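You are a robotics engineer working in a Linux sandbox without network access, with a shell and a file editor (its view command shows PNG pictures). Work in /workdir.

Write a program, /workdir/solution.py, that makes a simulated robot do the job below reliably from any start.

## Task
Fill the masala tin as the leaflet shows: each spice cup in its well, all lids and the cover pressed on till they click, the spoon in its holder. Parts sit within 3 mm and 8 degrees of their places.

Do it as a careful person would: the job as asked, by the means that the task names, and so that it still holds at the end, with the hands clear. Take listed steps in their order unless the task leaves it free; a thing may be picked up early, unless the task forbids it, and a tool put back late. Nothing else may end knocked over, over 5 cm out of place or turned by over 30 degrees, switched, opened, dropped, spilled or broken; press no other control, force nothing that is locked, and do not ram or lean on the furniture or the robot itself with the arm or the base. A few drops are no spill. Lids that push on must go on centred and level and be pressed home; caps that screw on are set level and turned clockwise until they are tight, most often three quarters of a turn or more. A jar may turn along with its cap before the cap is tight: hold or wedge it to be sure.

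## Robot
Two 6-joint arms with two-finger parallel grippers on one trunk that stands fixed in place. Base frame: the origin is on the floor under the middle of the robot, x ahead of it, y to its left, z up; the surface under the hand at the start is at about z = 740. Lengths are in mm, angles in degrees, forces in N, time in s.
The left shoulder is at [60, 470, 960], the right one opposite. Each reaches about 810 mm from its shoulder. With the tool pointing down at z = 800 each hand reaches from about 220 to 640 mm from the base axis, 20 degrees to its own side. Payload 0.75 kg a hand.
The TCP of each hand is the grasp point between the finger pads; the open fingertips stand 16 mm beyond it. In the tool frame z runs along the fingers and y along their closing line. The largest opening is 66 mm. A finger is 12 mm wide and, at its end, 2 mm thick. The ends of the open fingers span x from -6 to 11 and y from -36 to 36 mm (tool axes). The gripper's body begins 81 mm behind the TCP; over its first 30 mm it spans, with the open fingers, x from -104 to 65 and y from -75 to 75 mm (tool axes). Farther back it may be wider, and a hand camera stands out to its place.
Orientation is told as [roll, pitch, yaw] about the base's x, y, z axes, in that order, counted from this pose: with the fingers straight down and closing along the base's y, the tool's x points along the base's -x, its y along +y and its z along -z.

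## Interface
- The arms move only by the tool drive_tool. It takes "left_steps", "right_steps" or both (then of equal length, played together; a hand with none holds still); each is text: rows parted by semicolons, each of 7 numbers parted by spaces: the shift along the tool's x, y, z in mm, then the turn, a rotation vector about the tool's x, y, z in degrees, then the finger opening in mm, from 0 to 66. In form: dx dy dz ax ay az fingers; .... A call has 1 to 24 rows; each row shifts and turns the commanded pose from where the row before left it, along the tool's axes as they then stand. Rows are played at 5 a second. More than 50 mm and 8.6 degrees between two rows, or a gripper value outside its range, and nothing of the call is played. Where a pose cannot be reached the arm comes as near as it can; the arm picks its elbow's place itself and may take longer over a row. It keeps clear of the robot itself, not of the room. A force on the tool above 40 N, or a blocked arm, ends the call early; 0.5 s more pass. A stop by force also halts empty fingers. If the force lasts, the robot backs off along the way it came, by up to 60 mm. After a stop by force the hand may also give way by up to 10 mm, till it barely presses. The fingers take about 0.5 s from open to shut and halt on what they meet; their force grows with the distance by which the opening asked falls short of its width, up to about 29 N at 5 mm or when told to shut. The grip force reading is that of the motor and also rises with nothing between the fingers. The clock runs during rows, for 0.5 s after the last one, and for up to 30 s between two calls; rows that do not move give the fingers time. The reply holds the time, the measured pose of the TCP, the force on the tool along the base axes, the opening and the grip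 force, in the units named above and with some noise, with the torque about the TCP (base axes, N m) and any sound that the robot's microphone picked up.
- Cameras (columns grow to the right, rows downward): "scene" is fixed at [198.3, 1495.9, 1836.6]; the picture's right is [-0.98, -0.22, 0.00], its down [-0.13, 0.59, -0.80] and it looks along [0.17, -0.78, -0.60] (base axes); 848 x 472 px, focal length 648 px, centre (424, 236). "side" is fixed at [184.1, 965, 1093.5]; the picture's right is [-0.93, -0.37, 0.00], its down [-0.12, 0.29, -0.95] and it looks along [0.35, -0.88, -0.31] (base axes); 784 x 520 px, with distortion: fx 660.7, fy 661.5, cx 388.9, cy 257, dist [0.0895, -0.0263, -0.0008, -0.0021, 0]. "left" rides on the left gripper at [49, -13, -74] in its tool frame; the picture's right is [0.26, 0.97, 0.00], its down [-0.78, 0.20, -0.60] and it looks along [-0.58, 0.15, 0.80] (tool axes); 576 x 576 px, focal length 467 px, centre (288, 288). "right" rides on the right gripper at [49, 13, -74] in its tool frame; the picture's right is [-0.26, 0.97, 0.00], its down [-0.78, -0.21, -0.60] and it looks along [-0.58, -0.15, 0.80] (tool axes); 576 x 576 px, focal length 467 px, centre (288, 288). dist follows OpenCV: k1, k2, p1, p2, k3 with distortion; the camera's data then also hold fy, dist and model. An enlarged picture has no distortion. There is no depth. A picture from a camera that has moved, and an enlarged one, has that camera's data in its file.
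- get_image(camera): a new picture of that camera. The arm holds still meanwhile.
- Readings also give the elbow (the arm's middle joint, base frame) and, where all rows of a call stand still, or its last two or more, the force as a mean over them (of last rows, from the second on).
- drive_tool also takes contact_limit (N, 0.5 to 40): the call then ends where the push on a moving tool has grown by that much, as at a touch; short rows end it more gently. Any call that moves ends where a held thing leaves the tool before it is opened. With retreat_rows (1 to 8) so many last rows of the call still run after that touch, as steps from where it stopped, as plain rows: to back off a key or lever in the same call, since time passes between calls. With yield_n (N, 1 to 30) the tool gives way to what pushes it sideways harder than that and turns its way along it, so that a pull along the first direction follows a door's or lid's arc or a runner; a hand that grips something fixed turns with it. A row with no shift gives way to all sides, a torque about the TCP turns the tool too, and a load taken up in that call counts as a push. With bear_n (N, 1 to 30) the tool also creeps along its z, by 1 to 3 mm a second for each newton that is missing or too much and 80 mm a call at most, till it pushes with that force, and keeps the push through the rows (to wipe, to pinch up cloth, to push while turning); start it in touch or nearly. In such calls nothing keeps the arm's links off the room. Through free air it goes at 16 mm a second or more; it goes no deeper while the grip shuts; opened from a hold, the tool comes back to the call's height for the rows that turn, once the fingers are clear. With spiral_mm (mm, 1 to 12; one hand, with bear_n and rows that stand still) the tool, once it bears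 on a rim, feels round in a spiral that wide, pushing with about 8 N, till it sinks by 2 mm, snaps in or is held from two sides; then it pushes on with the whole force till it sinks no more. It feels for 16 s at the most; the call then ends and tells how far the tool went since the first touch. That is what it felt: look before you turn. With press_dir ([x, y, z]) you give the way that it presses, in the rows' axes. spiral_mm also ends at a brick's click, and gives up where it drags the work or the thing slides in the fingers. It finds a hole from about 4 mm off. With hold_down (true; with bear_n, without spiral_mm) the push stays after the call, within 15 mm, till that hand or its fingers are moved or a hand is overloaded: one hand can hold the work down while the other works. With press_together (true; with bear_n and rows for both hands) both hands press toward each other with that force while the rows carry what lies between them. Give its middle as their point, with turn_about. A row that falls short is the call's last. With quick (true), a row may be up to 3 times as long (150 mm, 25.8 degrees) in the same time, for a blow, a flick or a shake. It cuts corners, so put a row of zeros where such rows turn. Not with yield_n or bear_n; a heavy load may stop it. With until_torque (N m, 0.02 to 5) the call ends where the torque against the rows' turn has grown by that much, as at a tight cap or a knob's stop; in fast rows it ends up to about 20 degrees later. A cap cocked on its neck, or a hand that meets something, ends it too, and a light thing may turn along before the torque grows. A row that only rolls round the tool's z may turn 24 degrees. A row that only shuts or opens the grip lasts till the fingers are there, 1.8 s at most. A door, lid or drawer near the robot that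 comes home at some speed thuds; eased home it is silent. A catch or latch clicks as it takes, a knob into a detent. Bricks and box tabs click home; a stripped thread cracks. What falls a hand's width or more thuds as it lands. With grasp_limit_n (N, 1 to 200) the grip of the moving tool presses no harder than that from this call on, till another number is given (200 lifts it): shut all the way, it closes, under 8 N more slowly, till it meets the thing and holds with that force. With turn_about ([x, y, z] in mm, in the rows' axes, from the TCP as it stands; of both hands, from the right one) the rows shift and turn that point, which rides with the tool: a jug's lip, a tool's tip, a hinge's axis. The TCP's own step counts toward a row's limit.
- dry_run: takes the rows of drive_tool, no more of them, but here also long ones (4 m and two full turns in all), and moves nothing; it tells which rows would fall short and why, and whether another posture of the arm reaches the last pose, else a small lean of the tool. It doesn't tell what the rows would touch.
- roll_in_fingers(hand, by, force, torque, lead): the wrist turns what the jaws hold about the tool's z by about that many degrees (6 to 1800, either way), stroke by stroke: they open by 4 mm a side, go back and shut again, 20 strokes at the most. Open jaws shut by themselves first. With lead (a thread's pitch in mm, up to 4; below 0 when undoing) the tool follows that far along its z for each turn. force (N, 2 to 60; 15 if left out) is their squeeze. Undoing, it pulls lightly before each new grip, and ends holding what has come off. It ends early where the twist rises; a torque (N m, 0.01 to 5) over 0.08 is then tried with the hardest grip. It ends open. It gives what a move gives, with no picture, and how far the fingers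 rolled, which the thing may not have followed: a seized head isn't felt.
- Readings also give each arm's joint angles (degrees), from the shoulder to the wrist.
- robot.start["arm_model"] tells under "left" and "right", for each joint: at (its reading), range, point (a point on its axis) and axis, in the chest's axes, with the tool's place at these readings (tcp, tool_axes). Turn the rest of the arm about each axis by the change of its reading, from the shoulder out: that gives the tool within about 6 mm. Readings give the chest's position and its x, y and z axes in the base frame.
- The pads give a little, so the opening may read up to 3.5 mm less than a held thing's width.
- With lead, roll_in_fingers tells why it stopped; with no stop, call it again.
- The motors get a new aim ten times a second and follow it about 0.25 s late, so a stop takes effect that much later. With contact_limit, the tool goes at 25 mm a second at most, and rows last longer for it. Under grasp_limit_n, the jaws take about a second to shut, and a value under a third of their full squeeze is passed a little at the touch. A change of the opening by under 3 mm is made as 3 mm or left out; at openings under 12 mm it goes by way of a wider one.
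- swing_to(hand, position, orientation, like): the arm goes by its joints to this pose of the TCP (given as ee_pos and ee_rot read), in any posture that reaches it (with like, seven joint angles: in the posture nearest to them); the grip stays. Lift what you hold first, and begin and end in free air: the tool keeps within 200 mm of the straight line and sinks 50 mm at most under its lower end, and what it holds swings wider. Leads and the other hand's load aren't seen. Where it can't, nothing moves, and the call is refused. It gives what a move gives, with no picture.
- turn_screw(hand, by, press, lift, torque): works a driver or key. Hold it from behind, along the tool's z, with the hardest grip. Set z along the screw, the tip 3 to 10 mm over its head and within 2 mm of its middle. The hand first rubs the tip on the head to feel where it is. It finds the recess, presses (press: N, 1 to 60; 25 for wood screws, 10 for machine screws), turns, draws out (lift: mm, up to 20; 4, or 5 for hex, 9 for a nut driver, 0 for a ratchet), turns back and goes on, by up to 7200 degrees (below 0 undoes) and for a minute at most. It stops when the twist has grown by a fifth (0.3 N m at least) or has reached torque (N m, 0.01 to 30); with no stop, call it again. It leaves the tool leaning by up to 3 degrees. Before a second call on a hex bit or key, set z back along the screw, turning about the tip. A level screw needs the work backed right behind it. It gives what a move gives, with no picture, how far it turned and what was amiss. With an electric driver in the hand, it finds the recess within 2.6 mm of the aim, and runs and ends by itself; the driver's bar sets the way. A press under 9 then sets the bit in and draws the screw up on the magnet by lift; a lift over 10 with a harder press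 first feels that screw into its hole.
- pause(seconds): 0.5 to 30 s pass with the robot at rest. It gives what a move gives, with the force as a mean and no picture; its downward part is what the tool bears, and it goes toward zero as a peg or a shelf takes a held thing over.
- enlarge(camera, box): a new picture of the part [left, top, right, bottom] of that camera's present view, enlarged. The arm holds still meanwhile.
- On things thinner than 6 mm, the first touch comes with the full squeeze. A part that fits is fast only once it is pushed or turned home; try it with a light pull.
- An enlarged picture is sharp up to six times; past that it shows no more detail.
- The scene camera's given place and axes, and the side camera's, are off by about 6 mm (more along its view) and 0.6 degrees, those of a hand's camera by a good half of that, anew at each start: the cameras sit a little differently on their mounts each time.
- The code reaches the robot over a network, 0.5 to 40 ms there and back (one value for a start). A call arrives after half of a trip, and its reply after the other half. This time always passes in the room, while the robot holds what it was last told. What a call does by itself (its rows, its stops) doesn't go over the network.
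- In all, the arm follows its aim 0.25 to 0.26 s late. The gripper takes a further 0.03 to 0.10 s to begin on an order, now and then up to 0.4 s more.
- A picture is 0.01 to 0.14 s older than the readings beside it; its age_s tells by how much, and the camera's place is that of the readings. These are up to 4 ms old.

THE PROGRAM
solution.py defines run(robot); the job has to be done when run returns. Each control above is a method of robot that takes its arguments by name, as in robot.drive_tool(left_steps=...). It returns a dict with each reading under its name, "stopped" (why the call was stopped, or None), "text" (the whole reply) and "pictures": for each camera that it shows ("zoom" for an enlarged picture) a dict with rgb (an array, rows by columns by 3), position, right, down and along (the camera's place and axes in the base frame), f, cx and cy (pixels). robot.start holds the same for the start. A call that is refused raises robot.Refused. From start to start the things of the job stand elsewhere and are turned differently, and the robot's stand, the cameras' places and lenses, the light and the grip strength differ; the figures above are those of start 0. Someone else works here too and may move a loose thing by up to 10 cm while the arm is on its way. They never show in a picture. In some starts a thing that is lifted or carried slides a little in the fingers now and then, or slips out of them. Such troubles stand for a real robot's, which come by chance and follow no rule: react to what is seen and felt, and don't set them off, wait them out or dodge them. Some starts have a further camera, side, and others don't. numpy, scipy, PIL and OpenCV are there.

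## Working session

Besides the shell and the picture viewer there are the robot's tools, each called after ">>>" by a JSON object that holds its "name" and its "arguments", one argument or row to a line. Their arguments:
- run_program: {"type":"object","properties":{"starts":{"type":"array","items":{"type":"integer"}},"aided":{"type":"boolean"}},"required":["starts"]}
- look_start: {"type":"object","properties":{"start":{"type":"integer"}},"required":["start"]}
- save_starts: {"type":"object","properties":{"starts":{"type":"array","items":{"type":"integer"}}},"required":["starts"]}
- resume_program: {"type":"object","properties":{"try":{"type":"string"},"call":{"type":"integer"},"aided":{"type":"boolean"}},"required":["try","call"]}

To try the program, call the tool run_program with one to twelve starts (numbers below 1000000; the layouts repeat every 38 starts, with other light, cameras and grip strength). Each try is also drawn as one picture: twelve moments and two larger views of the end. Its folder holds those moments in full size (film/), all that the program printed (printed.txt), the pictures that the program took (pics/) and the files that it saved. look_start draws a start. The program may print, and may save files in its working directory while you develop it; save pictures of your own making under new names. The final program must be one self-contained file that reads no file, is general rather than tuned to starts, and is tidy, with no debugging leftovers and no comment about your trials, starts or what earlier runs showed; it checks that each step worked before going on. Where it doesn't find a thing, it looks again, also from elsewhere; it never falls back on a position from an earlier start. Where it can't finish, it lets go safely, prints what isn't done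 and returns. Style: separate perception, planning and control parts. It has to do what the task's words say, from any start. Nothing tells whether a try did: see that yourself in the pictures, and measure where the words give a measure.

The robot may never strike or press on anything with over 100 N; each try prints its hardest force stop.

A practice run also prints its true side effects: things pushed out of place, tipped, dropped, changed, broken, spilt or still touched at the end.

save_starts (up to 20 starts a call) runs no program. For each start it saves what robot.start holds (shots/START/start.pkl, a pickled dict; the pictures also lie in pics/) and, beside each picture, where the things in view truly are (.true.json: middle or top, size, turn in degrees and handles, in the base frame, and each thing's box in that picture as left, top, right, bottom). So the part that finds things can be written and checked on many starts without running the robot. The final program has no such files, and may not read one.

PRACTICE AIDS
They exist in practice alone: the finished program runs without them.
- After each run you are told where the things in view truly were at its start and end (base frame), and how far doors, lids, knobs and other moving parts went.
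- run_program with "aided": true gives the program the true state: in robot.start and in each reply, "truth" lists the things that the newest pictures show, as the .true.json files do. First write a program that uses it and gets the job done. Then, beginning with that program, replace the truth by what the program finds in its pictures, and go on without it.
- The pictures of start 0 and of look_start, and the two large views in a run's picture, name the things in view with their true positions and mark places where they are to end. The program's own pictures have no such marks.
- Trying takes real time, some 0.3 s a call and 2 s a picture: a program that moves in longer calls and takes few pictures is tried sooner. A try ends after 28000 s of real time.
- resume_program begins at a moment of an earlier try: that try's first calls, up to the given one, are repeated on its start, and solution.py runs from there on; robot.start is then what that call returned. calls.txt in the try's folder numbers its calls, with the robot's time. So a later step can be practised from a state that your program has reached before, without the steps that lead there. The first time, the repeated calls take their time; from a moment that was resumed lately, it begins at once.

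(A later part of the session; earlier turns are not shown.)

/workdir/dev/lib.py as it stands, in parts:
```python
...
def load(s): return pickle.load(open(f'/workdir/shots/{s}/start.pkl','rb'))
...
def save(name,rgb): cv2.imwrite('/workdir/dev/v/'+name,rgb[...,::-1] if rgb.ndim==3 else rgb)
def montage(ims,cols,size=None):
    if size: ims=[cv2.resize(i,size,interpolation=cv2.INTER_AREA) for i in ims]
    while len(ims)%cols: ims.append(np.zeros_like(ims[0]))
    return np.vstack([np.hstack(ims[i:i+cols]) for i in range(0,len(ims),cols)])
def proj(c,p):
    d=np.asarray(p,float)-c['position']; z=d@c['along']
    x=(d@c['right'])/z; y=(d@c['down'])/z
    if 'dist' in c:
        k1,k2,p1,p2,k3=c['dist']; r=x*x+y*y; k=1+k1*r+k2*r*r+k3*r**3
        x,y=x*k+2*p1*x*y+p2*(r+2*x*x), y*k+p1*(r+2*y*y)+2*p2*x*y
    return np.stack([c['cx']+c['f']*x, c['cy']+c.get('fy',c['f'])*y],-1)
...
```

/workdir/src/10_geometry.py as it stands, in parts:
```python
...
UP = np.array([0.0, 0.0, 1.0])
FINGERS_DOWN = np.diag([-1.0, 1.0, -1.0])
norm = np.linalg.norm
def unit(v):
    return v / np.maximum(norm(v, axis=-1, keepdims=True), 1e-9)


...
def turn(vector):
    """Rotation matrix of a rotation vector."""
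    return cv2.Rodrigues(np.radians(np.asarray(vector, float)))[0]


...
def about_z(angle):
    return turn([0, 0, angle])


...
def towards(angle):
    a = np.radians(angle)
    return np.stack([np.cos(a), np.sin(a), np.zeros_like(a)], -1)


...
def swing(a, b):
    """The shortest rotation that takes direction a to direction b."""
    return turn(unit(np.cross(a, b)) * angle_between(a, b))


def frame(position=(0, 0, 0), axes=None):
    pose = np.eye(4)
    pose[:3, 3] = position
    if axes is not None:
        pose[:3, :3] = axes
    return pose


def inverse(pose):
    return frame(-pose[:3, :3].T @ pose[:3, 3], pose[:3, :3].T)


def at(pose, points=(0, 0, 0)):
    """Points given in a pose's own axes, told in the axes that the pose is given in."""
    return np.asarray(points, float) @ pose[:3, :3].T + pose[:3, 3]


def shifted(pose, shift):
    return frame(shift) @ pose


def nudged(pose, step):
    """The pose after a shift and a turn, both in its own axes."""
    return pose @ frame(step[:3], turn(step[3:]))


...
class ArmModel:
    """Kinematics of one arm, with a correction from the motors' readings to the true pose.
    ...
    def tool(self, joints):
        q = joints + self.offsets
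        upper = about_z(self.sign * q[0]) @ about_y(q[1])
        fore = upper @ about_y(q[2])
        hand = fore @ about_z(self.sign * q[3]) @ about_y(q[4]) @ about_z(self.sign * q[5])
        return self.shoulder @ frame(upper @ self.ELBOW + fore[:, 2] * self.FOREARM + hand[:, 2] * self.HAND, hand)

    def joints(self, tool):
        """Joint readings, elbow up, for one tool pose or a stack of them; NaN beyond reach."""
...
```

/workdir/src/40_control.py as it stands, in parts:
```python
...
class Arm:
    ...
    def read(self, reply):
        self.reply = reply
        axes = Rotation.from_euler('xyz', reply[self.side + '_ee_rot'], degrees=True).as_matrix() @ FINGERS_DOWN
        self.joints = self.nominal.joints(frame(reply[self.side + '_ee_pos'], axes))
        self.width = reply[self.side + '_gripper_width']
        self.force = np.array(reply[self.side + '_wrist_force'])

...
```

View /workdir/dev/v/z.png

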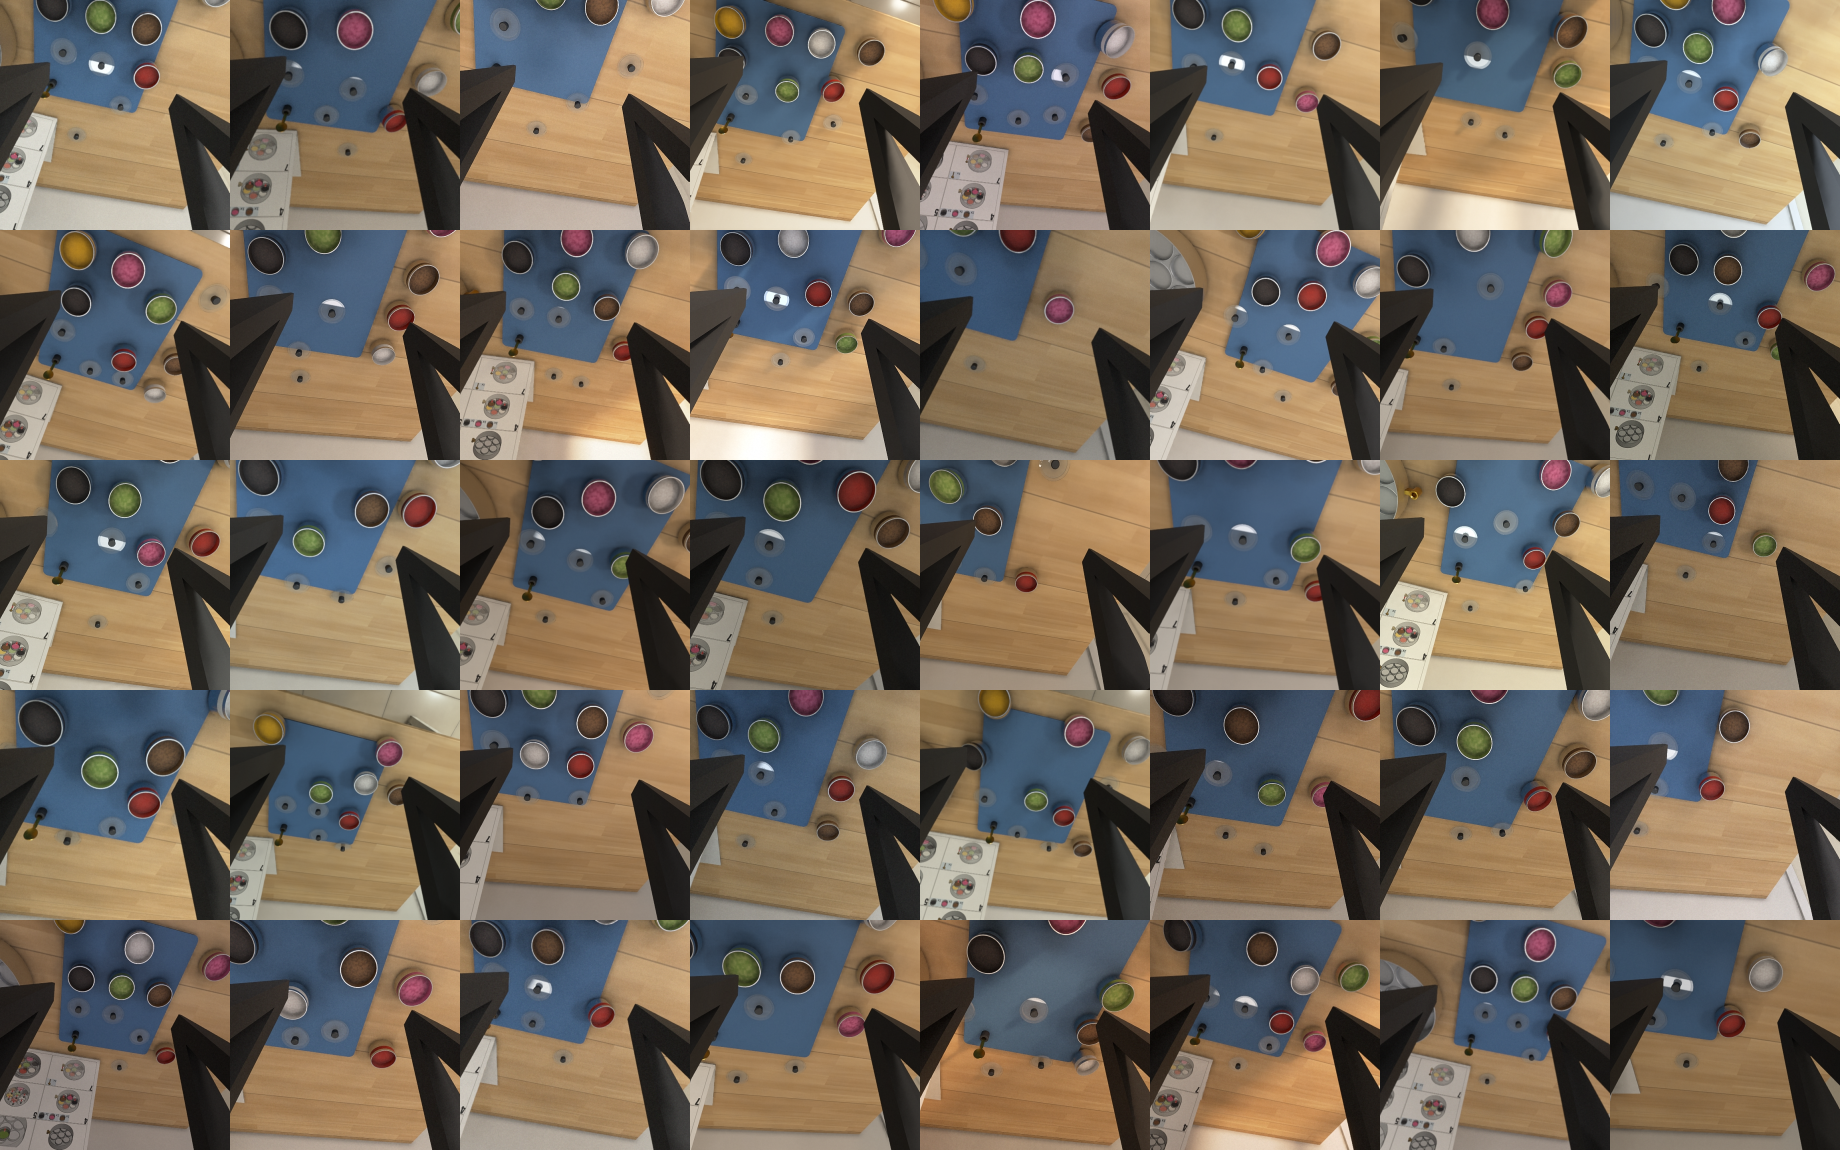

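```bash
cd /workdir/src && cat > 20_perception.py <<'EOF'
# =============================================================================
# Perception
# =============================================================================

ANY, DARK, GREY, BRASS = range(4)  # how the inside of an outline differs from its outside


class View:
    """A picture from a hand camera, with the joint readings that it was taken at."""

    def __init__(self, picture, joints, width, model):
        self.rgb, self.focal = picture['rgb'], picture['f']
        self.centre = np.array([picture['cx'], picture['cy']]) - 0.5
        self.joints, self.width, self.model = joints, width, model
        self.place()

    def place(self):
        """Sets the camera's pose, and what the fingers hide, from the arm's present model."""
        self.tool = self.model.tool(self.joints)
        self.pose = self.tool @ self.model.mount
        self.open = np.ones(self.rgb.shape[:2], np.uint8)
        for side, part in itertools.product((-1, 1), FINGER_PARTS):
            self.hide(at(self.tool, (part + [0, self.width / 2, 0]) * [1, side, 1]))
        self.open = cv2.erode(self.open, np.ones((7, 7), np.uint8), borderValue=0)

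    def hide(self, points):
        cv2.fillConvexPoly(self.open, cv2.convexHull(self.project(points).astype(np.int32)), 0)

    def project(self, points):
        local = at(inverse(self.pose), points)
        return self.centre + self.focal * local[..., :2] / np.maximum(local[..., 2:], 1.0)

    def on_plane(self, pixels, height):
        rays = np.c_[(pixels - self.centre) / self.focal, np.ones(len(pixels))] @ self.pose[:3, :3].T
        return at(self.pose) + rays * (height - self.pose[2, 3]) / np.minimum(rays[:, 2:], -1e-3)

    def shows(self, pixels):
        column, row = np.moveaxis(np.clip(np.rint(pixels), 0, len(self.open) - 1).astype(int), -1, 0)
        return self.open[row, column] > 0

    def smooth(self, sigma=0.8):
        return cv2.GaussianBlur(self.rgb.astype(np.float32), (0, 0), sigma)

    def colours(self, pixels, sigma=0.8):
        return cv2.remap(self.smooth(sigma), pixels.astype(np.float32), None, cv2.INTER_LINEAR,
                         borderMode=cv2.BORDER_REPLICATE)


def camera_pose(picture):
    u, _, v = np.linalg.svd(np.stack([picture['right'], picture['down'], picture['along']], 1))
    return frame(picture['position'], u @ v)


# ---- Outlines: rows of a point, a tangent (anticlockwise as seen) and a kind of edge.

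def ring(radius, height, count=32, centre=(0, 0, 0)):
    return towards(np.arange(count) * 360 / count) * radius + UP * height + centre


def circle(radius, height, count, kind=ANY, centre=(0, 0, 0)):
    return np.c_[ring(radius, height, count, centre), np.cross(UP, ring(1, 0, count)), np.full(count, kind)]


def lathe(*profile):
    return np.vstack([ring(radius, height) for radius, height in profile])


def silhouette(body, eye, count, kind):
    """The outline of a convex body."""
    local = (body - eye) @ swing(-UP, body.mean(0) - eye)
    corners = body[cv2.convexHull((-local[:, :2] / local[:, 2:]).astype(np.float32), returnPoints=False)[:, 0]]
    sides = np.roll(corners, -1, 0) - corners
    lengths = np.maximum(norm(np.cross(sides, unit(corners - eye)), axis=1), 1e-6)
    ends = np.cumsum(lengths)
    marks = (np.arange(count) + 0.5) / count * ends[-1]
    i = np.searchsorted(ends, marks)
    points = corners[i] + sides[i] * (1 - (ends[i] - marks) / lengths[i])[:, None]
    return np.c_[points, unit(sides[i]), np.full(count, kind)]


def sight_at(outline, eye, height):
    """Where the lines of sight to an outline cross a height."""
    points = outline[:, :3]
    part = np.clip((height - points[:, 2:]) / np.maximum(eye[2] - points[:, 2:], 1.0), 0, 1)
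    return (points + (eye - points) * part)[:, :2]


def not_behind(outline, eye, centre, radius, height):
    """What an upright cylinder leaves to be seen of an outline."""
    start = outline[:, :2] - centre[:2]
    way = sight_at(outline, eye, height) - outline[:, :2]
    part = np.clip(-np.sum(start * way, 1) / np.maximum(np.sum(way * way, 1), 1e-9), 0, 1)
    return outline[(norm(start + way * part[:, None], axis=1) > radius) | (outline[:, 2] >= height)]


# ---- Fitting outlines to pictures

class Sighting:
    """A fitted pose. Support is the share of the outline in view that lies on edges."""

    def __init__(self, pose, support=0.0, share=0.0, information=None):
        self.pose, self.support, self.share, self.information = pose, support, share, information

    def good(self, support, share=0.3):
        return self.support >= support and self.share >= share


def edges_across(view, pixels, normals, kinds, reach):
    """For each place on lines across an outline: the nearest edge's offset and its strength."""
    offsets = np.arange(-reach - 2, reach + 3)
    lines = pixels[:, None] + offsets[:, None] * normals[:, None]
    along = normals[:, None, ::-1] * [1.3, -1.3]
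    colours = view.colours(np.vstack([lines - along, lines, lines + along])).reshape(3, *lines.shape[:2], 3).mean(0)
    red, green, blue = np.moveaxis(colours, -1, 0)
    level = colours.mean(-1)
    cues = np.stack([level, level, 200 * colours.std(-1) / (level + 20), 120 * blue / (green + red + 20)])
    cue = cues[kinds, np.arange(len(kinds))]
    slope = np.where(kinds[:, None] == ANY, norm(colours[:, 2:] - colours[:, :-2], axis=-1) / 1.7,
                     cue[:, 2:] - cue[:, :-2]) / 2
    before, here, after = slope[:, :-2], slope[:, 1:-1], slope[:, 2:]
    peaks = (here > before) & (here >= after) & (here > 0.9) & view.shows(lines[:, 2:-2])
    peaks &= here > 0.15 * cv2.dilate(np.ascontiguousarray(here), np.ones((1, 11), np.uint8))
    places = offsets[2:-2] + 0.5 * (after - before) / np.maximum(2 * here - before - after, 1e-6)
    strength = np.where(peaks, here / (np.abs(here) + np.array([2.0, 3.0, 0.8, 1.0])[kinds, None]), 0)
    index = np.arange(2 * reach + 1)
    left = np.maximum.accumulate(np.where(peaks, index, -999), 1)
    right = np.minimum.accumulate(np.where(peaks, index, 999)[:, ::-1], 1)[:, ::-1]
    nearest = np.clip(np.where(index - left <= right - index, left, right), 0, 2 * reach)
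    return np.take_along_axis(np.where(peaks, places, 0), nearest, 1), np.take_along_axis(strength, nearest, 1)


def lay_over(shape, view, pose):
    """The outline in a picture: pixels, normals, kinds, their shifts with the pose, and the share in view."""
    outline = shape(at(inverse(pose) @ view.pose))
    pixels = view.project(at(pose, outline[:, :3]))
    shown = view.shows(pixels)
    outline, pixels = outline[shown], pixels[shown]
    points = outline[:, :3]
    ways = np.array([outline[:, 3:6], *(0 * points + axis for axis in np.eye(3)),
                     *(np.cross(np.radians(axis), points) for axis in np.eye(3))])
    flow = (view.project(at(pose, points + 0.01 * ways)) - pixels) * 100
    normals = unit(flow[0][:, ::-1] * [-1, 1])
    return pixels, normals, outline[:, 6].astype(int), np.sum(flow[1:] * normals, -1).T, shown.mean()


def fit(shape, views, guess, spread, starts=100):
    """The pose near a guess at which a shape's outline lies best on the edges in some views.

    The spread tells how far the guess may be off, in shifts and turns about its own axes.
    """
    spread = np.maximum(np.asarray(spread, float), 1e-3)
    random = np.random.default_rng(0)
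    found = np.zeros(6)
    for scope, count in ((1.0, starts), (0.3, starts // 3), (0.0, 1)):
        pose = nudged(guess, found * spread)
        laid = [(view, *lay_over(shape, view, pose)) for view in views]
        laid = [entry for entry in laid if len(entry[1]) > 8]
        if not laid:
            return Sighting(guess)
        slopes = np.vstack([entry[4] for entry in laid]) * spread
        width = scope * np.percentile(norm(slopes, axis=1), 75)
        reach = int(np.clip(3 * width, 6, 90))
        places, strength = map(np.vstack, zip(*(edges_across(*entry[:4], reach) for entry in laid)))
        products = (slopes[:, :, None] * slopes[:, None]).reshape(-1, 36)
        steps = scope * random.standard_normal((count, 6))
        steps[0] = 0
        rows = np.arange(len(slopes))
        for tolerance in np.r_[np.geomspace(max(width / 2, 1.5), 1.0, 8), 1.0]:
            moved = steps @ slopes.T
            columns = np.clip(np.rint(moved).astype(int) + reach, 0, 2 * reach)
            misses = places[rows, columns] - moved
            merit = strength[rows, columns] / (1 + (misses / (1.8 * tolerance)) ** 2) ** 2
            weights = merit / (2 * tolerance) ** 2
            information = (weights @ products).reshape(-1, 6, 6)
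            pull = (weights * misses) @ slopes - (steps + found)
            steps = steps + np.linalg.solve(information + np.eye(6), pull[..., None])[..., 0]
        best = np.argmax(merit.sum(1) - 0.5 * np.sum((steps + found) ** 2, 1))
        found = found + steps[best]
    return Sighting(nudged(guess, found * spread), merit[best].mean(), max(entry[5] for entry in laid),
                    information[best] / np.outer(spread, spread))


EOF
cd ../dev && cat > per.py <<'EOF'
from lib import *
import glob,time
for f in sorted(glob.glob('/workdir/src/[123]*.py')): exec(compile(open(f).read(),f,'exec'))
AX={'left':turn([-31.16,-23.98,72.43]),'right':turn([-25.68,-33.36,100.8])}
X76=np.array([-4.54, 1.7, 1.2, -0.06, -0.05, 0.17, -0.38, 0.35, -0.35, 1.78, -0.89, -1.71, 3.34, -2.12, -5.63, -0.13, -0.21, -0.09])
def draw(view,shape=None,pose=None,im=None,k=1,col=(0,255,0),mask=False,gain=1):
    if im is None:
        im=np.clip(255*(view.rgb/255.)**(1/gain),0,255).astype('uint8')
        if mask: im[cv2.Canny(view.open*255,50,100)>0]=(255,0,255)
        im=cv2.resize(im,None,fx=k,fy=k,interpolation=cv2.INTER_CUBIC)
    if shape is not None:
        for u in view.project(at(pose,shape(at(inverse(pose)@view.pose))[:,:3])): cv2.circle(im,tuple(int(v) for v in np.clip(((u+.5)*k-.5)*16,-9e4,9e4)),16,col,-1,cv2.LINE_AA,4)
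    return im
def crop(im,view,p,half,k=1,size=300):
    u=(view.project(p)+.5)*k; h=view.focal*half/norm(p-at(view.pose))*k; s=size/2/h
    return cv2.warpAffine(im,np.array([[s,0,size/2-u[0]*s],[0,s,size/2-u[1]*s]]),(size,size),flags=cv2.INTER_LINEAR)
def label(im,t):
    cv2.putText(im,t,(3,14),0,.45,(0,0,0),3); cv2.putText(im,t,(3,14),0,.45,(255,255,0),1); return im
def find(T,n): return [t for t in T if n in t['name']]
def tinpose(T):
    t=find(T,'round')[0]; return frame(np.array(t['centre'])-about_z(t['yaw'])@[13,0,32],about_z(t['yaw']))
EOF
cat > t.py <<'EOF'
from per import *
FINGER_PARTS=[]
L=pickle.load(open('../runs/010_start76/log.pkl','rb')); m=ArmModel('left',AX['left'],X76)
V=[View(l['pic'],l['q'],l['w'],m) for l in L]
import collections
G=collections.defaultdict(list)
for v in V: G[round(v.width)].append(v)
print({k:len(g) for k,g in G.items()})
ims=[]
for k,g in sorted(G.items()):
    if len(g)<3: continue
    mx=np.max([v.smooth() for v in g],0); im=(255*(mx/255)**.7).astype('uint8'); v=g[0]
    for s in (-1,1):
        for p in [(-2.5,0,16),(7.5,0,16),(7.5,2,16),(-2.5,2,16),(7.5+.41*40,3.5,-24),(7.5+.41*40,20,-24),(-2.5-.41*60,5,-44),(-2.5-.41*60,29,-44)]:
            cv2.circle(im,tuple(v.project(at(v.tool,np.add(p,[0,v.width/2,0])*[1,s,1])).astype(int).tolist()),2,(255,0,0),-1)
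    ims.append(label(im,str(k)))
save('z.png',montage(ims[:3]+ims[-3:],3))
EOF
python3 t.py
```

```text
Traceback (most recent call last):
  File "/workdir/dev/t.py", line 4, in <module>
    V=[View(l['pic'],l['q'],l['w'],m) for l in L]
       ~~~~^^^^^^^^^^^^^^^^^^^^^^^^^^
  File "/workdir/src/20_perception.py", line 15, in __init__
    self.place()
    ~~~~~~~~~~^^
  File "/workdir/src/20_perception.py", line 22, in place
    for side, part in itertools.product((-1, 1), FINGER_PARTS):
                                                 ^^^^^^^^^^^^
NameError: name 'FINGER_PARTS' is not defined
```

View /workdir/dev/v/z.png

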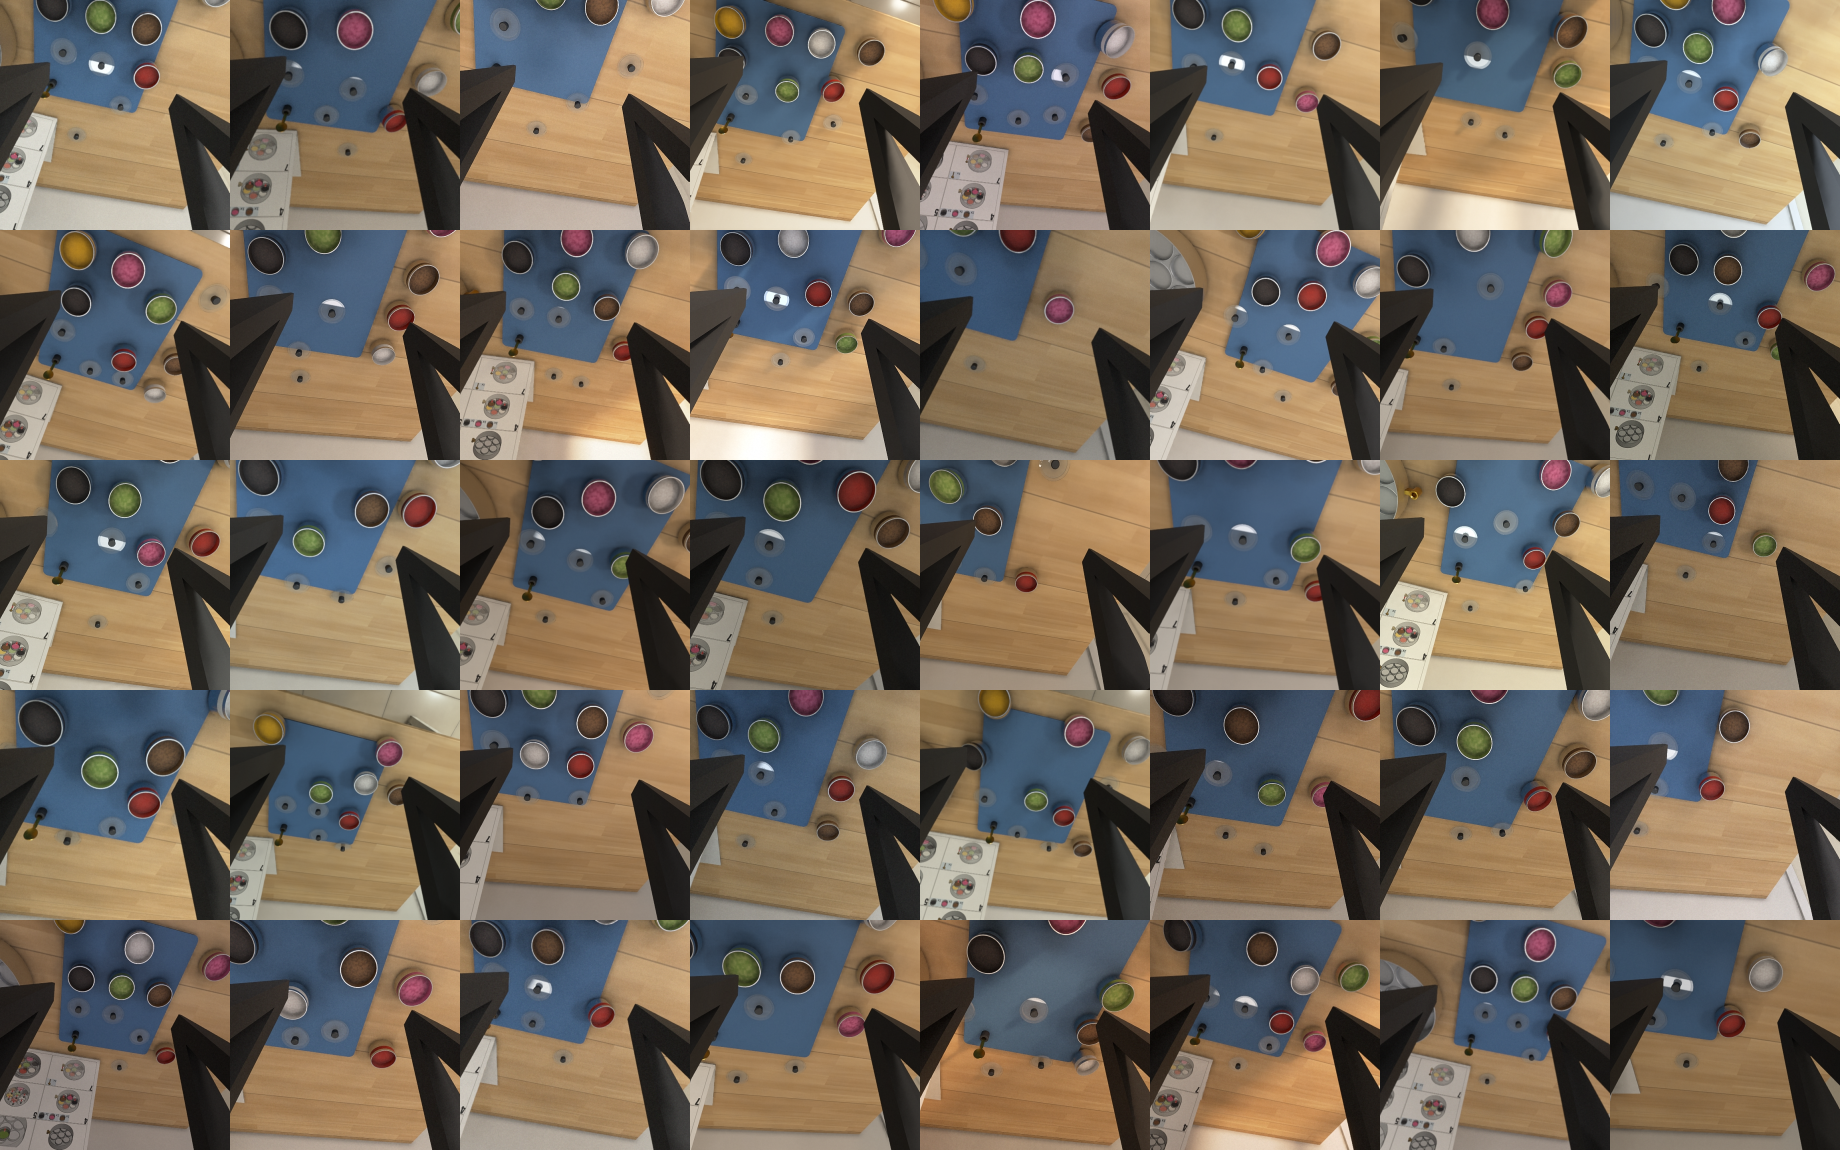

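```bash
cd /workdir/dev && rm -f v/z.png && sed -i 's/^FINGER_PARTS=\[\]/import per; per.FINGER_PARTS=[]/; s/montage(ims\[:3\]+ims\[-3:\],3)/montage([ims[0],ims[2],ims[-1]],3)/' t.py && echo 'import os
if os.path.exists("/workdir/dev/v/z.png"): os.remove("/workdir/dev/v/z.png")' >> lib.py && python3 t.py
```

```text
{10: 2, 66: 15, 53: 12, 58: 14, 52: 18, 54: 6, 0: 6, 40: 6, 13: 18, 30: 3}
```

View /workdir/dev/v/z.png

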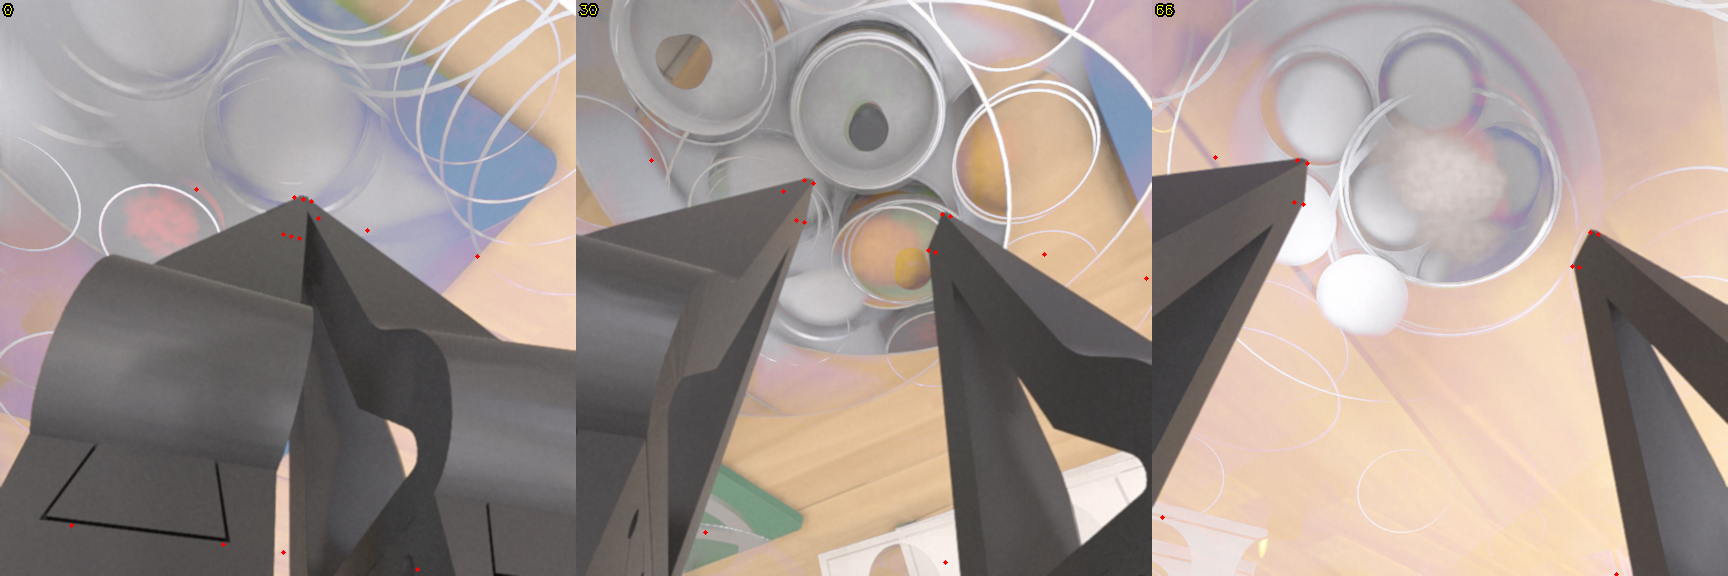

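```bash
cd /workdir/dev && cat >> per.py <<'EOF'
def refine(items,x0,sig,reaches=(8,4,2,1.5)):
    """items: list of (view, f) with f(x)->outline in world axes (fixed count)"""
    x0=np.array(x0,float); x=x0.copy(); sig=np.array(sig,float)
    for tol in reaches:
        M=[]
        for v,f in items:
            o=f(x); u=v.project(o[:,:3]); n=unit((v.project(o[:,:3]+.01*o[:,3:6])-u)[:,::-1]*[-1,1]); r=int(tol*2)+3
            pl,st=edges_across(v,u,n,o[:,6].astype(int),r); w=st[:,r]*v.shows(u)*(np.abs(pl[:,r])<tol*1.5)*(o[:,7] if o.shape[1]>7 else 1); M.append((u+n*pl[:,r,None],n,w))
        def res(x): return np.concatenate([np.sum((v.project(f(x)[:,:3])-e)*n,1)*w for (v,f),(e,n,w) in zip(items,M)]+[(x-x0)/sig*.3])
        r=least_squares(res,x,loss='cauchy',f_scale=tol/2.5,max_nfev=12,diff_step=None); x=r.x
    w=np.concatenate([m[2] for m in M]); print('  matched %.2f rms %.2f'%((w>0).mean(),np.sqrt(np.sum(r.fun[:len(w)]**2)/np.sum(w**2))))
    return x
def world(o,pose): return np.c_[at(pose,o[:,:3]),o[:,3:6]@pose[:3,:3].T,o[:,6:]]
def eye_in(v,pose): return at(inverse(pose)@v.pose)
EOF
cat > t.py <<'EOF'
from per import *
import per; per.FINGER_PARTS=[]
L=pickle.load(open('../runs/010_start76/log.pkl','rb')); m=ArmModel('left',AX['left'],X76)
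V=[View(l['pic'],l['q'],l['w'],m) for l in L]
def seg(a,b,n,t0=.05,t1=.95): a=np.array(a,float);b=np.array(b,float); t=np.linspace(t0,t1,n)[:,None]; return np.c_[a+(b-a)*t,unit(b-a)+0*t,np.full(n,DARK)]
def fing(x,w):
    o=np.vstack([seg([x[0],x[1],14],[x[2],x[3],-6],10),seg([x[4],x[5],x[6]],[x[7],x[8],x[9]],5,.15,.85),seg([x[10],x[11],-40],[x[12],x[13],14],16)])
    o[:,1]+=w/2; return np.vstack([o,o*[1,-1,1,-1,1,-1,1]])
x0=[7.5,2.5,9,10,-2.5,0,16,7.5,0,16,-25,5,-3.3,0]
XS={0:[-4.81, 1.78, 0.5, -0.08, -0.12, 0.16, -0.36, 0.48, -0.49, 1.77, -0.83, -1.44, -0.59, 1.17, 3.59, 0.15, 0.1, 0.09],38:[-4.93, 1.35, 0.53, -0.05, -0.1, 0.2, -0.45, 0.38, -0.45, 1.82, -0.79, -1.72, 2.79, -1.34, -3.13, 0.11, 0.29, 0.26]}
W=[v for v in V if round(v.width) in (10,30,40)]+[v for v in V if round(v.width)==66][:4]
for s,X in XS.items():
    mm=ArmModel('left',AX['left'],np.array(X))
    for l in pickle.load(open('../runs/006_start%d/log.pkl'%s,'rb'))[:16:4]: W.append(View(l['pic'],V[0].joints,66.05,mm))
for sgn in (1,-1):
  it=[(v,lambda x,v=v:world(fing(x,v.width)*[1,1,1,sgn,sgn,sgn,1],v.tool)) for v in W]
  x=refine(it,x0,[1,1,5,5,.1,1,1,.1,1,1,5,5,1,1],(20,10,4,3)); print(sgn,x)
EOF
python3 t.py
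```

```text
  matched 0.38 rms 2.38
1 [ 11.27   0.04  21.13 -10.26  -2.5   -0.87  17.01   7.49  -2.79  14.37 -21.6    4.59  -4.61  -0.39]
  matched 0.77 rms 0.70
-1 [  4.92   8.24   1.06  27.55  -2.5   -0.01  16.61   7.5    0.14  17.2  -22.51   5.68  -3.06   0.31]
```

```bash
cd /workdir/dev && cat >> t.py <<'EOF'
x0=[7,3,5,14,-2.5,0,16.6,7.5,0,17,-22.5,5.7,-3.1,0.3]
x=refine(it,x0,[1,1,5,5,.1,1,1,.1,1,1,5,5,1,1],(30,20,10,4,3)); print(x)
save('z.png',montage([draw(v,lambda e:fing(x,v.width),v.tool,gain=1.6) for v in (W[0],W[2],W[-1])],3))
EOF
python3 t.py | tail -2
```

```text
  matched 0.77 rms 0.67
[ -1.86  23.55   1.18  27.34  -2.5   -0.01  16.61   7.5    0.14  17.2  -22.5    5.68  -3.06   0.31]
```

View /workdir/dev/v/z.png

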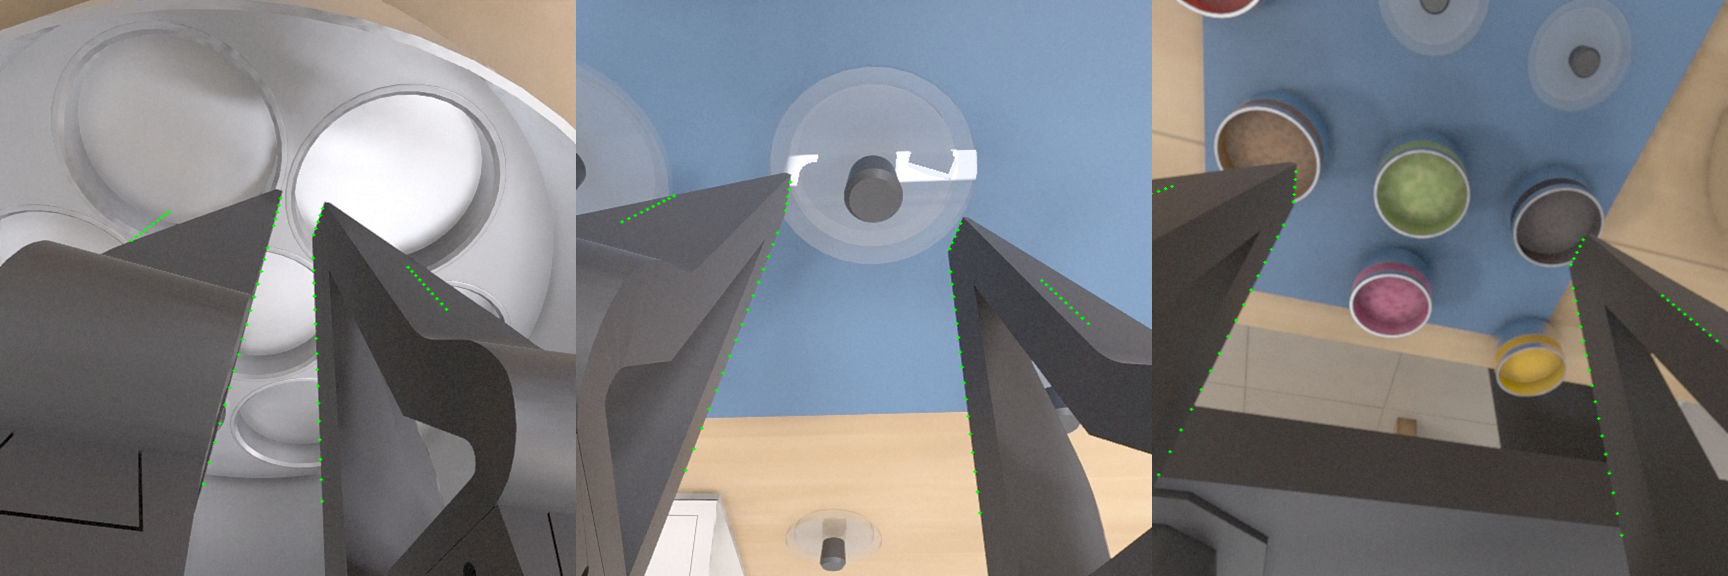

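```bash
cd /workdir/dev && python3 - <<'EOF'
s=open('t.py').read().split('for sgn in')[0].replace("seg([x[0],x[1],14],[x[2],x[3],-6],10)","seg([x[2],x[3],-16],[x[0],x[1],14],10)").replace("x0=[7.5,2.5,9,10,","x0=[8,2.5,17,15,")
s+='''
it=[(v,lambda x,v=v:world(fing(x,v.width)*[1,1,1,-1,-1,-1,1],v.tool)) for v in W]
print(refine(it,x0,[1,1,5,5,.1,1,1,.1,1,1,5,5,1,1],(30,20,10,4,3)))
per.FINGER_PARTS=[np.array([[7.5,0,17],[7.5,2,17],[-2.5,0,17],[-22.5,5.7,-40],[25,25,-40],[25,5,-40],[-22,25,-40]])]
# radial sections: mean image in (r,z) is not defined, so show rectified planes
tin=tinpose(L[2]['truth'])
ims=[]
def cdict(v): return dict(rgb=v.rgb,position=at(v.pose),right=v.pose[:3,0],down=v.pose[:3,1],along=v.pose[:3,2],f=v.focal,cx=288,cy=288)
for i,p in ((0,[510,48.5,756]),(2,at(tin)+UP*16),(8,at(tin,towards(90)*61)+UP*16)):
    ims.append(crop(draw(V[i],k=1),V[i],V[i].on_plane(np.array([[[395,180]],[[240,190]],[[130,90]]])[len(ims)],756)[0],45,size=560))
ims+= [crop(draw(V[i],gain=1.5),V[i],at(V[i].tool,[2.5,0,16]),38,size=560) for i in (4,24,74)]
save('z.png',montage(ims,3))
'''
open('t.py','w').write(s)
EOF
python3 t.py
```

```text
  matched 0.77 rms 0.77
[ 11.67 -12.36  20.36   7.55  -2.5   -0.02  16.61   7.5    0.14  17.2  -22.5    5.68  -3.06   0.31]
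```

View /workdir/dev/v/z.png

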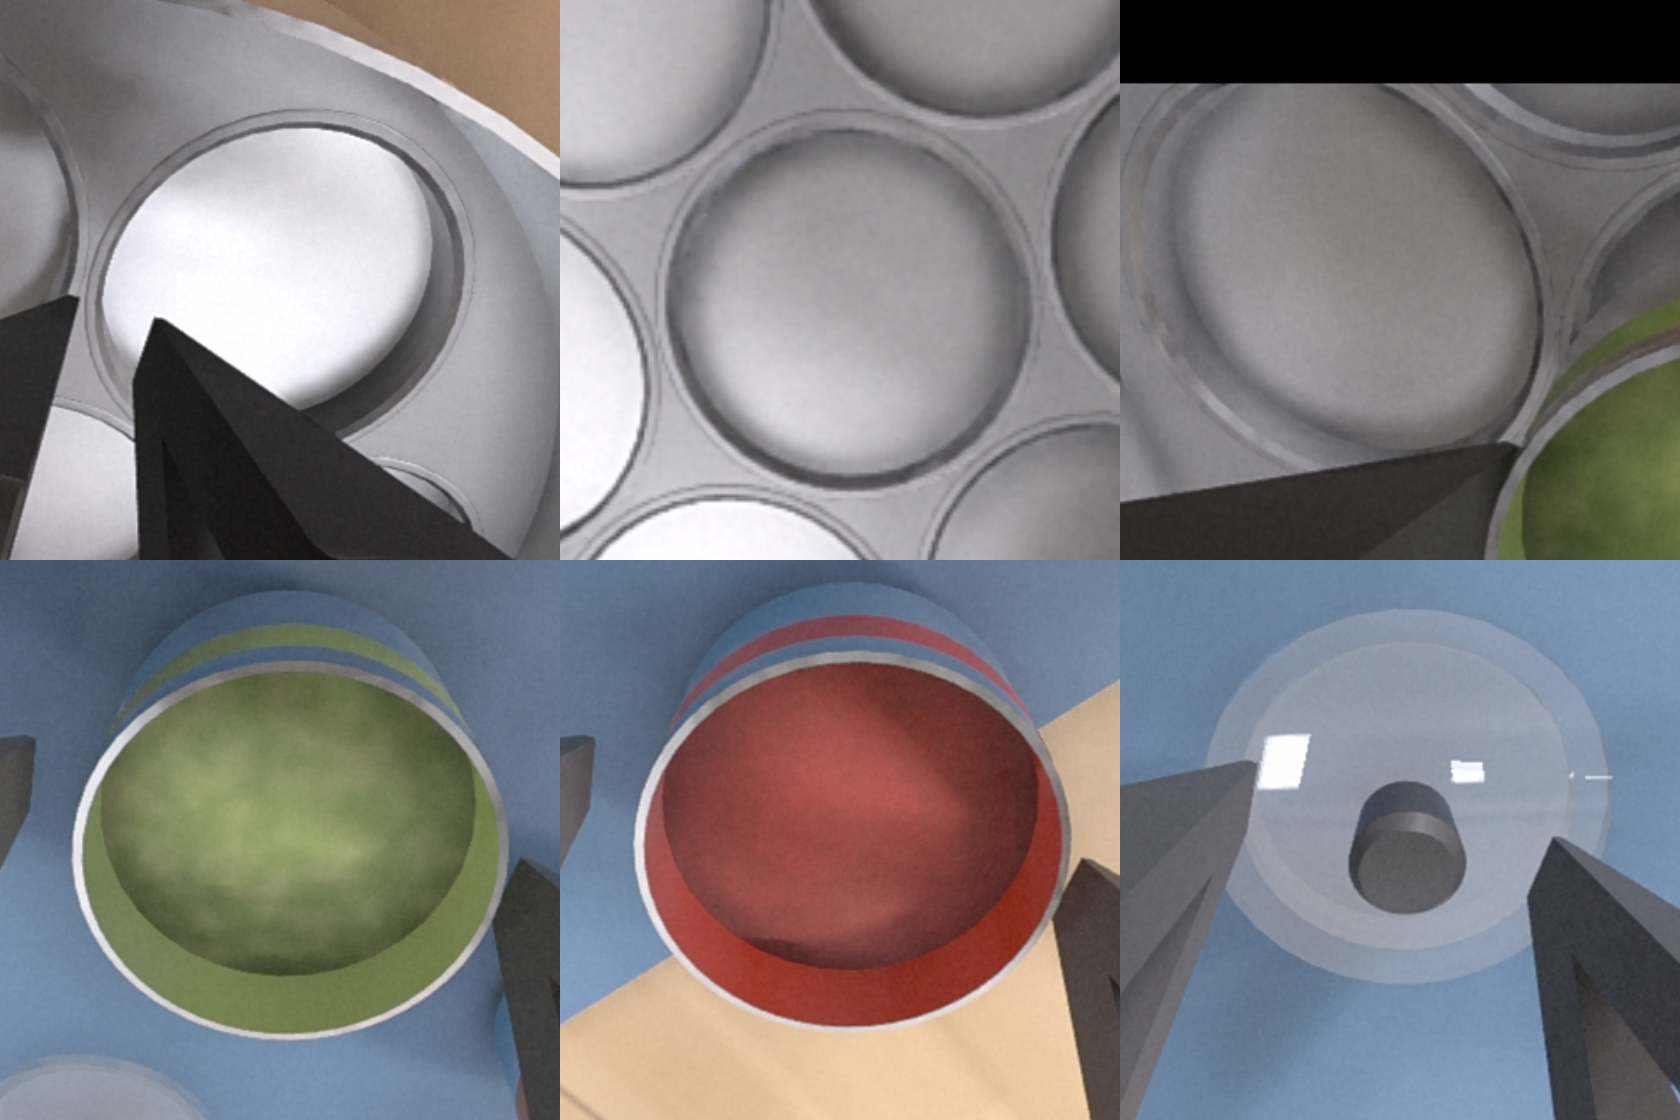

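```bash
cd /workdir/dev && cat > t.py <<'EOF'
from per import *
import per; per.FINGER_PARTS=[]
L=pickle.load(open('../runs/010_start76/log.pkl','rb')); m=ArmModel('left',AX['left'],X76)
v=View(L[0]['pic'],L[0]['q'],0,m)
P=[(0,-1,298,196),(0,-1,182,262),(0,1,312,200),(0,1,494,337),(30,-1,230,179),(30,-1,33,241),(30,1,377,213),(30,1,576,332),(66,-1,146,159),(66,-1,0,177),(66,1,448,231),(66,1,576,293)]
def f(x):
    o=[]
    for w,s,*u in P:
        a,b=v.project(at(v.tool,(np.array([[x[0],x[1],17],[x[2],x[3],-23]])+[0,w/2,0])*[1,s,1])); n=unit(b-a)[::-1]*[-1,1]; o.append((u-a)@n)
    return o
r=least_squares(f,[7.5,2,20,20]); print(r.x,r.fun)
per.FINGER_PARTS=[np.array([[7.8,0,17],[7.8,2,17],[-2.5,0,17],[-22.5,5.7,-40],[r.x[2],r.x[3],-23],[25,30,-40],[25,5,-40],[-22,25,-40]])]
V=[View(l['pic'],l['q'],l['w'],m) for l in L]
# cups: rim outer 27 fixed; inner r, spice depth, band depths; own pose per view
def cup(x,eye):
    a=circle(27,0,36); b=circle(x[0],0,36); c=circle(x[0],-x[1],36); d=circle(27,-x[2],36); e=circle(27,-x[3],36)
    face=lambda o:np.sum(unit(eye-o[:,:3])[:,:2]*o[:,:2],1)>6
    return np.c_[np.vstack([a,b,c,d,e]),np.r_[np.ones(72),norm(sight_at(c,eye,0),axis=1)<24.5,face(d),face(e)]]
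for i,n in ((3,'card'),(13,'rock'),(23,'chil'),(33,'turm'),(43,'cumin'),(63,'must')):
    T=frame(np.array(find(L[i]['truth'],n)[0]['centre'])+UP*18)
    it=[(V[k],lambda x,k=k:world(cup(x,eye_in(V[k],T)),nudged(T,np.r_[x[4:],0]))) for k in (i,i+1)]
    print(n,refine(it,[25.6,12,5,14,0,0,0,0,0],[.3,2,2,3,1,1,1,.5,.5],(6,3,2,1.5)))
def lid(x,eye):
    return np.vstack([silhouette(lathe((x[0],x[1]),(x[2],x[3]),(x[4],22)),eye,30,DARK),circle(x[4],22,16),silhouette(lathe((28,x[5]),(28,x[1])),eye,40,GREY),circle(x[6],x[7],30)])
it=[]
for j,i in enumerate((73,82,91)):
    t=min(find(L[i]['truth'],'lid'),key=lambda t:norm(t['centre']-at(V[i].tool))); T=frame(np.array(t['centre'])-UP*11)
    it+=[(V[k],lambda x,k=k,T=T,j=j:world(lid(x,eye_in(V[k],T)),shifted(T,[x[9+2*j],x[10+2*j],x[8]]))) for k in (i,i+1)]
x=refine(it,[5.5,8,6.5,20,5.2,5.5,23,5.5,0,0,0,0,0,0,0],[1,2,1,1,1,2,2,3,.5]+[1]*6,(8,4,2,1.5)); print(x)
def tin(x,eye):
    o=[circle(98,64,60),circle(x[0],64,60)]; vis=[np.ones(120)]
    for c in [np.zeros(3),*ring(x[1],0,12)[1::2]]:
        for r,z in ((x[2],x[3]),(x[4],x[5])):
            w=circle(r,z,24,ANY,c); o.append(w); vis.append(norm(sight_at(w,eye,64),axis=1)<95)
    h=[x[6],0,0]; o+=[circle(x[7],x[8],16,ANY,h),circle(x[9],x[8],16,ANY,h)]; vis.append(norm(sight_at(np.vstack(o[-2:]),eye,64),axis=1)>99)
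    return np.c_[np.vstack(o),np.concatenate(vis)]
XS={76:X76,0:[-4.81, 1.78, 0.5, -0.08, -0.12, 0.16, -0.36, 0.48, -0.49, 1.77, -0.83, -1.44, -0.59, 1.17, 3.59, 0.15, 0.1, 0.09],38:[-4.93, 1.35, 0.53, -0.05, -0.1, 0.2, -0.45, 0.38, -0.45, 1.82, -0.79, -1.72, 2.79, -1.34, -3.13, 0.11, 0.29, 0.26]}
for s,X in XS.items():
    mm=ArmModel('left',AX['left'],np.array(X)); nom=ArmModel('left'); K=pickle.load(open('../runs/006_start%d/log.pkl'%s,'rb'))[16:21]
    W=[View(l['pic'],nom.joints(frame(l['read']['left_ee_pos'],Rotation.from_euler('xyz',l['read']['left_ee_rot'],degrees=True).as_matrix()@FINGERS_DOWN)),66,mm) for l in K]; T=tinpose(K[0]['truth'])
    it2=[(v,lambda x,v=v:world(tin(x,eye_in(v,T)),nudged(T,x[10:]))) for v in W]
    y=refine(it2,[96.4,61,27.7,14,29.7,16,116,8,45,6,0,0,0,0,0,0],[.5,1,1,2,1,2,2,1,4,1,1,1,1,.3,.3,1],(5,3,2,1.5)); print(y)
save('z.png',montage([draw(W[0],lambda e:it2[0][1](y),np.eye(4),k=1.4),draw(W[3],lambda e:it2[3][1](y),np.eye(4),k=1.4),crop(draw(V[74],lambda e:it[1][1](x),np.eye(4),k=2),V[74],at(V[74].tool,[2,0,16]),35,2,806)],3,(640,640)))
EOF
python3 t.py
```

```text
[ 8.9  -0.36 18.06 13.77] [ 1.01  3.52  1.87  4.58  0.09 -4.29 -0.5  -5.55 -1.95 -1.91  0.91 -6.64]
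  matched 0.52 rms 0.34
card [25.83 13.56  5.5  14.26  0.16  0.25  0.17 -0.14  0.21]
  matched 0.52 rms 0.43
rock [25.86 13.67  5.   13.67  0.34  0.19  0.35 -0.2   0.04]
  matched 0.52 rms 0.56
chil [25.78 13.45  5.02 13.67  0.08  0.31  0.18 -0.09  0.25]
  matched 0.53 rms 0.27
turm [25.81 13.51  5.51 14.2   0.1   0.19  0.26  0.    0.17]
  matched 0.52 rms 0.27
cumin [25.81 13.46  5.43 14.12 -0.03  0.21  0.14 -0.15  0.16]
  matched 0.51 rms 0.39
must [25.77 13.29  5.28 13.9   0.21  0.13  0.25 -0.06  0.26]
  matched 0.87 rms 0.73
[ 6.49  8.93  7.47 19.78  6.04  8.43 23.34  5.79 -0.13  0.6   0.21  0.15  0.17  0.25  0.18]
  matched 0.57 rms 0.74
[ 96.67  61.47  28.4   12.86  28.83  14.93 115.71  10.47  45.3    6.     0.59   0.23  -0.32  -0.    -0.04   0.35]
  matched 0.58 rms 0.76
[ 96.6   61.4   28.54  13.57  28.78  15.19 123.6    6.43  41.     5.9    0.29  -0.71  -0.3    0.12  -0.02   0.37]
  matched 0.55 rms 0.92
[ 97.71  61.47  28.61  15.08  28.88  16.45 111.49   7.85  47.43   7.02   0.83   0.34  -2.3    0.77   0.05   0.46]
```

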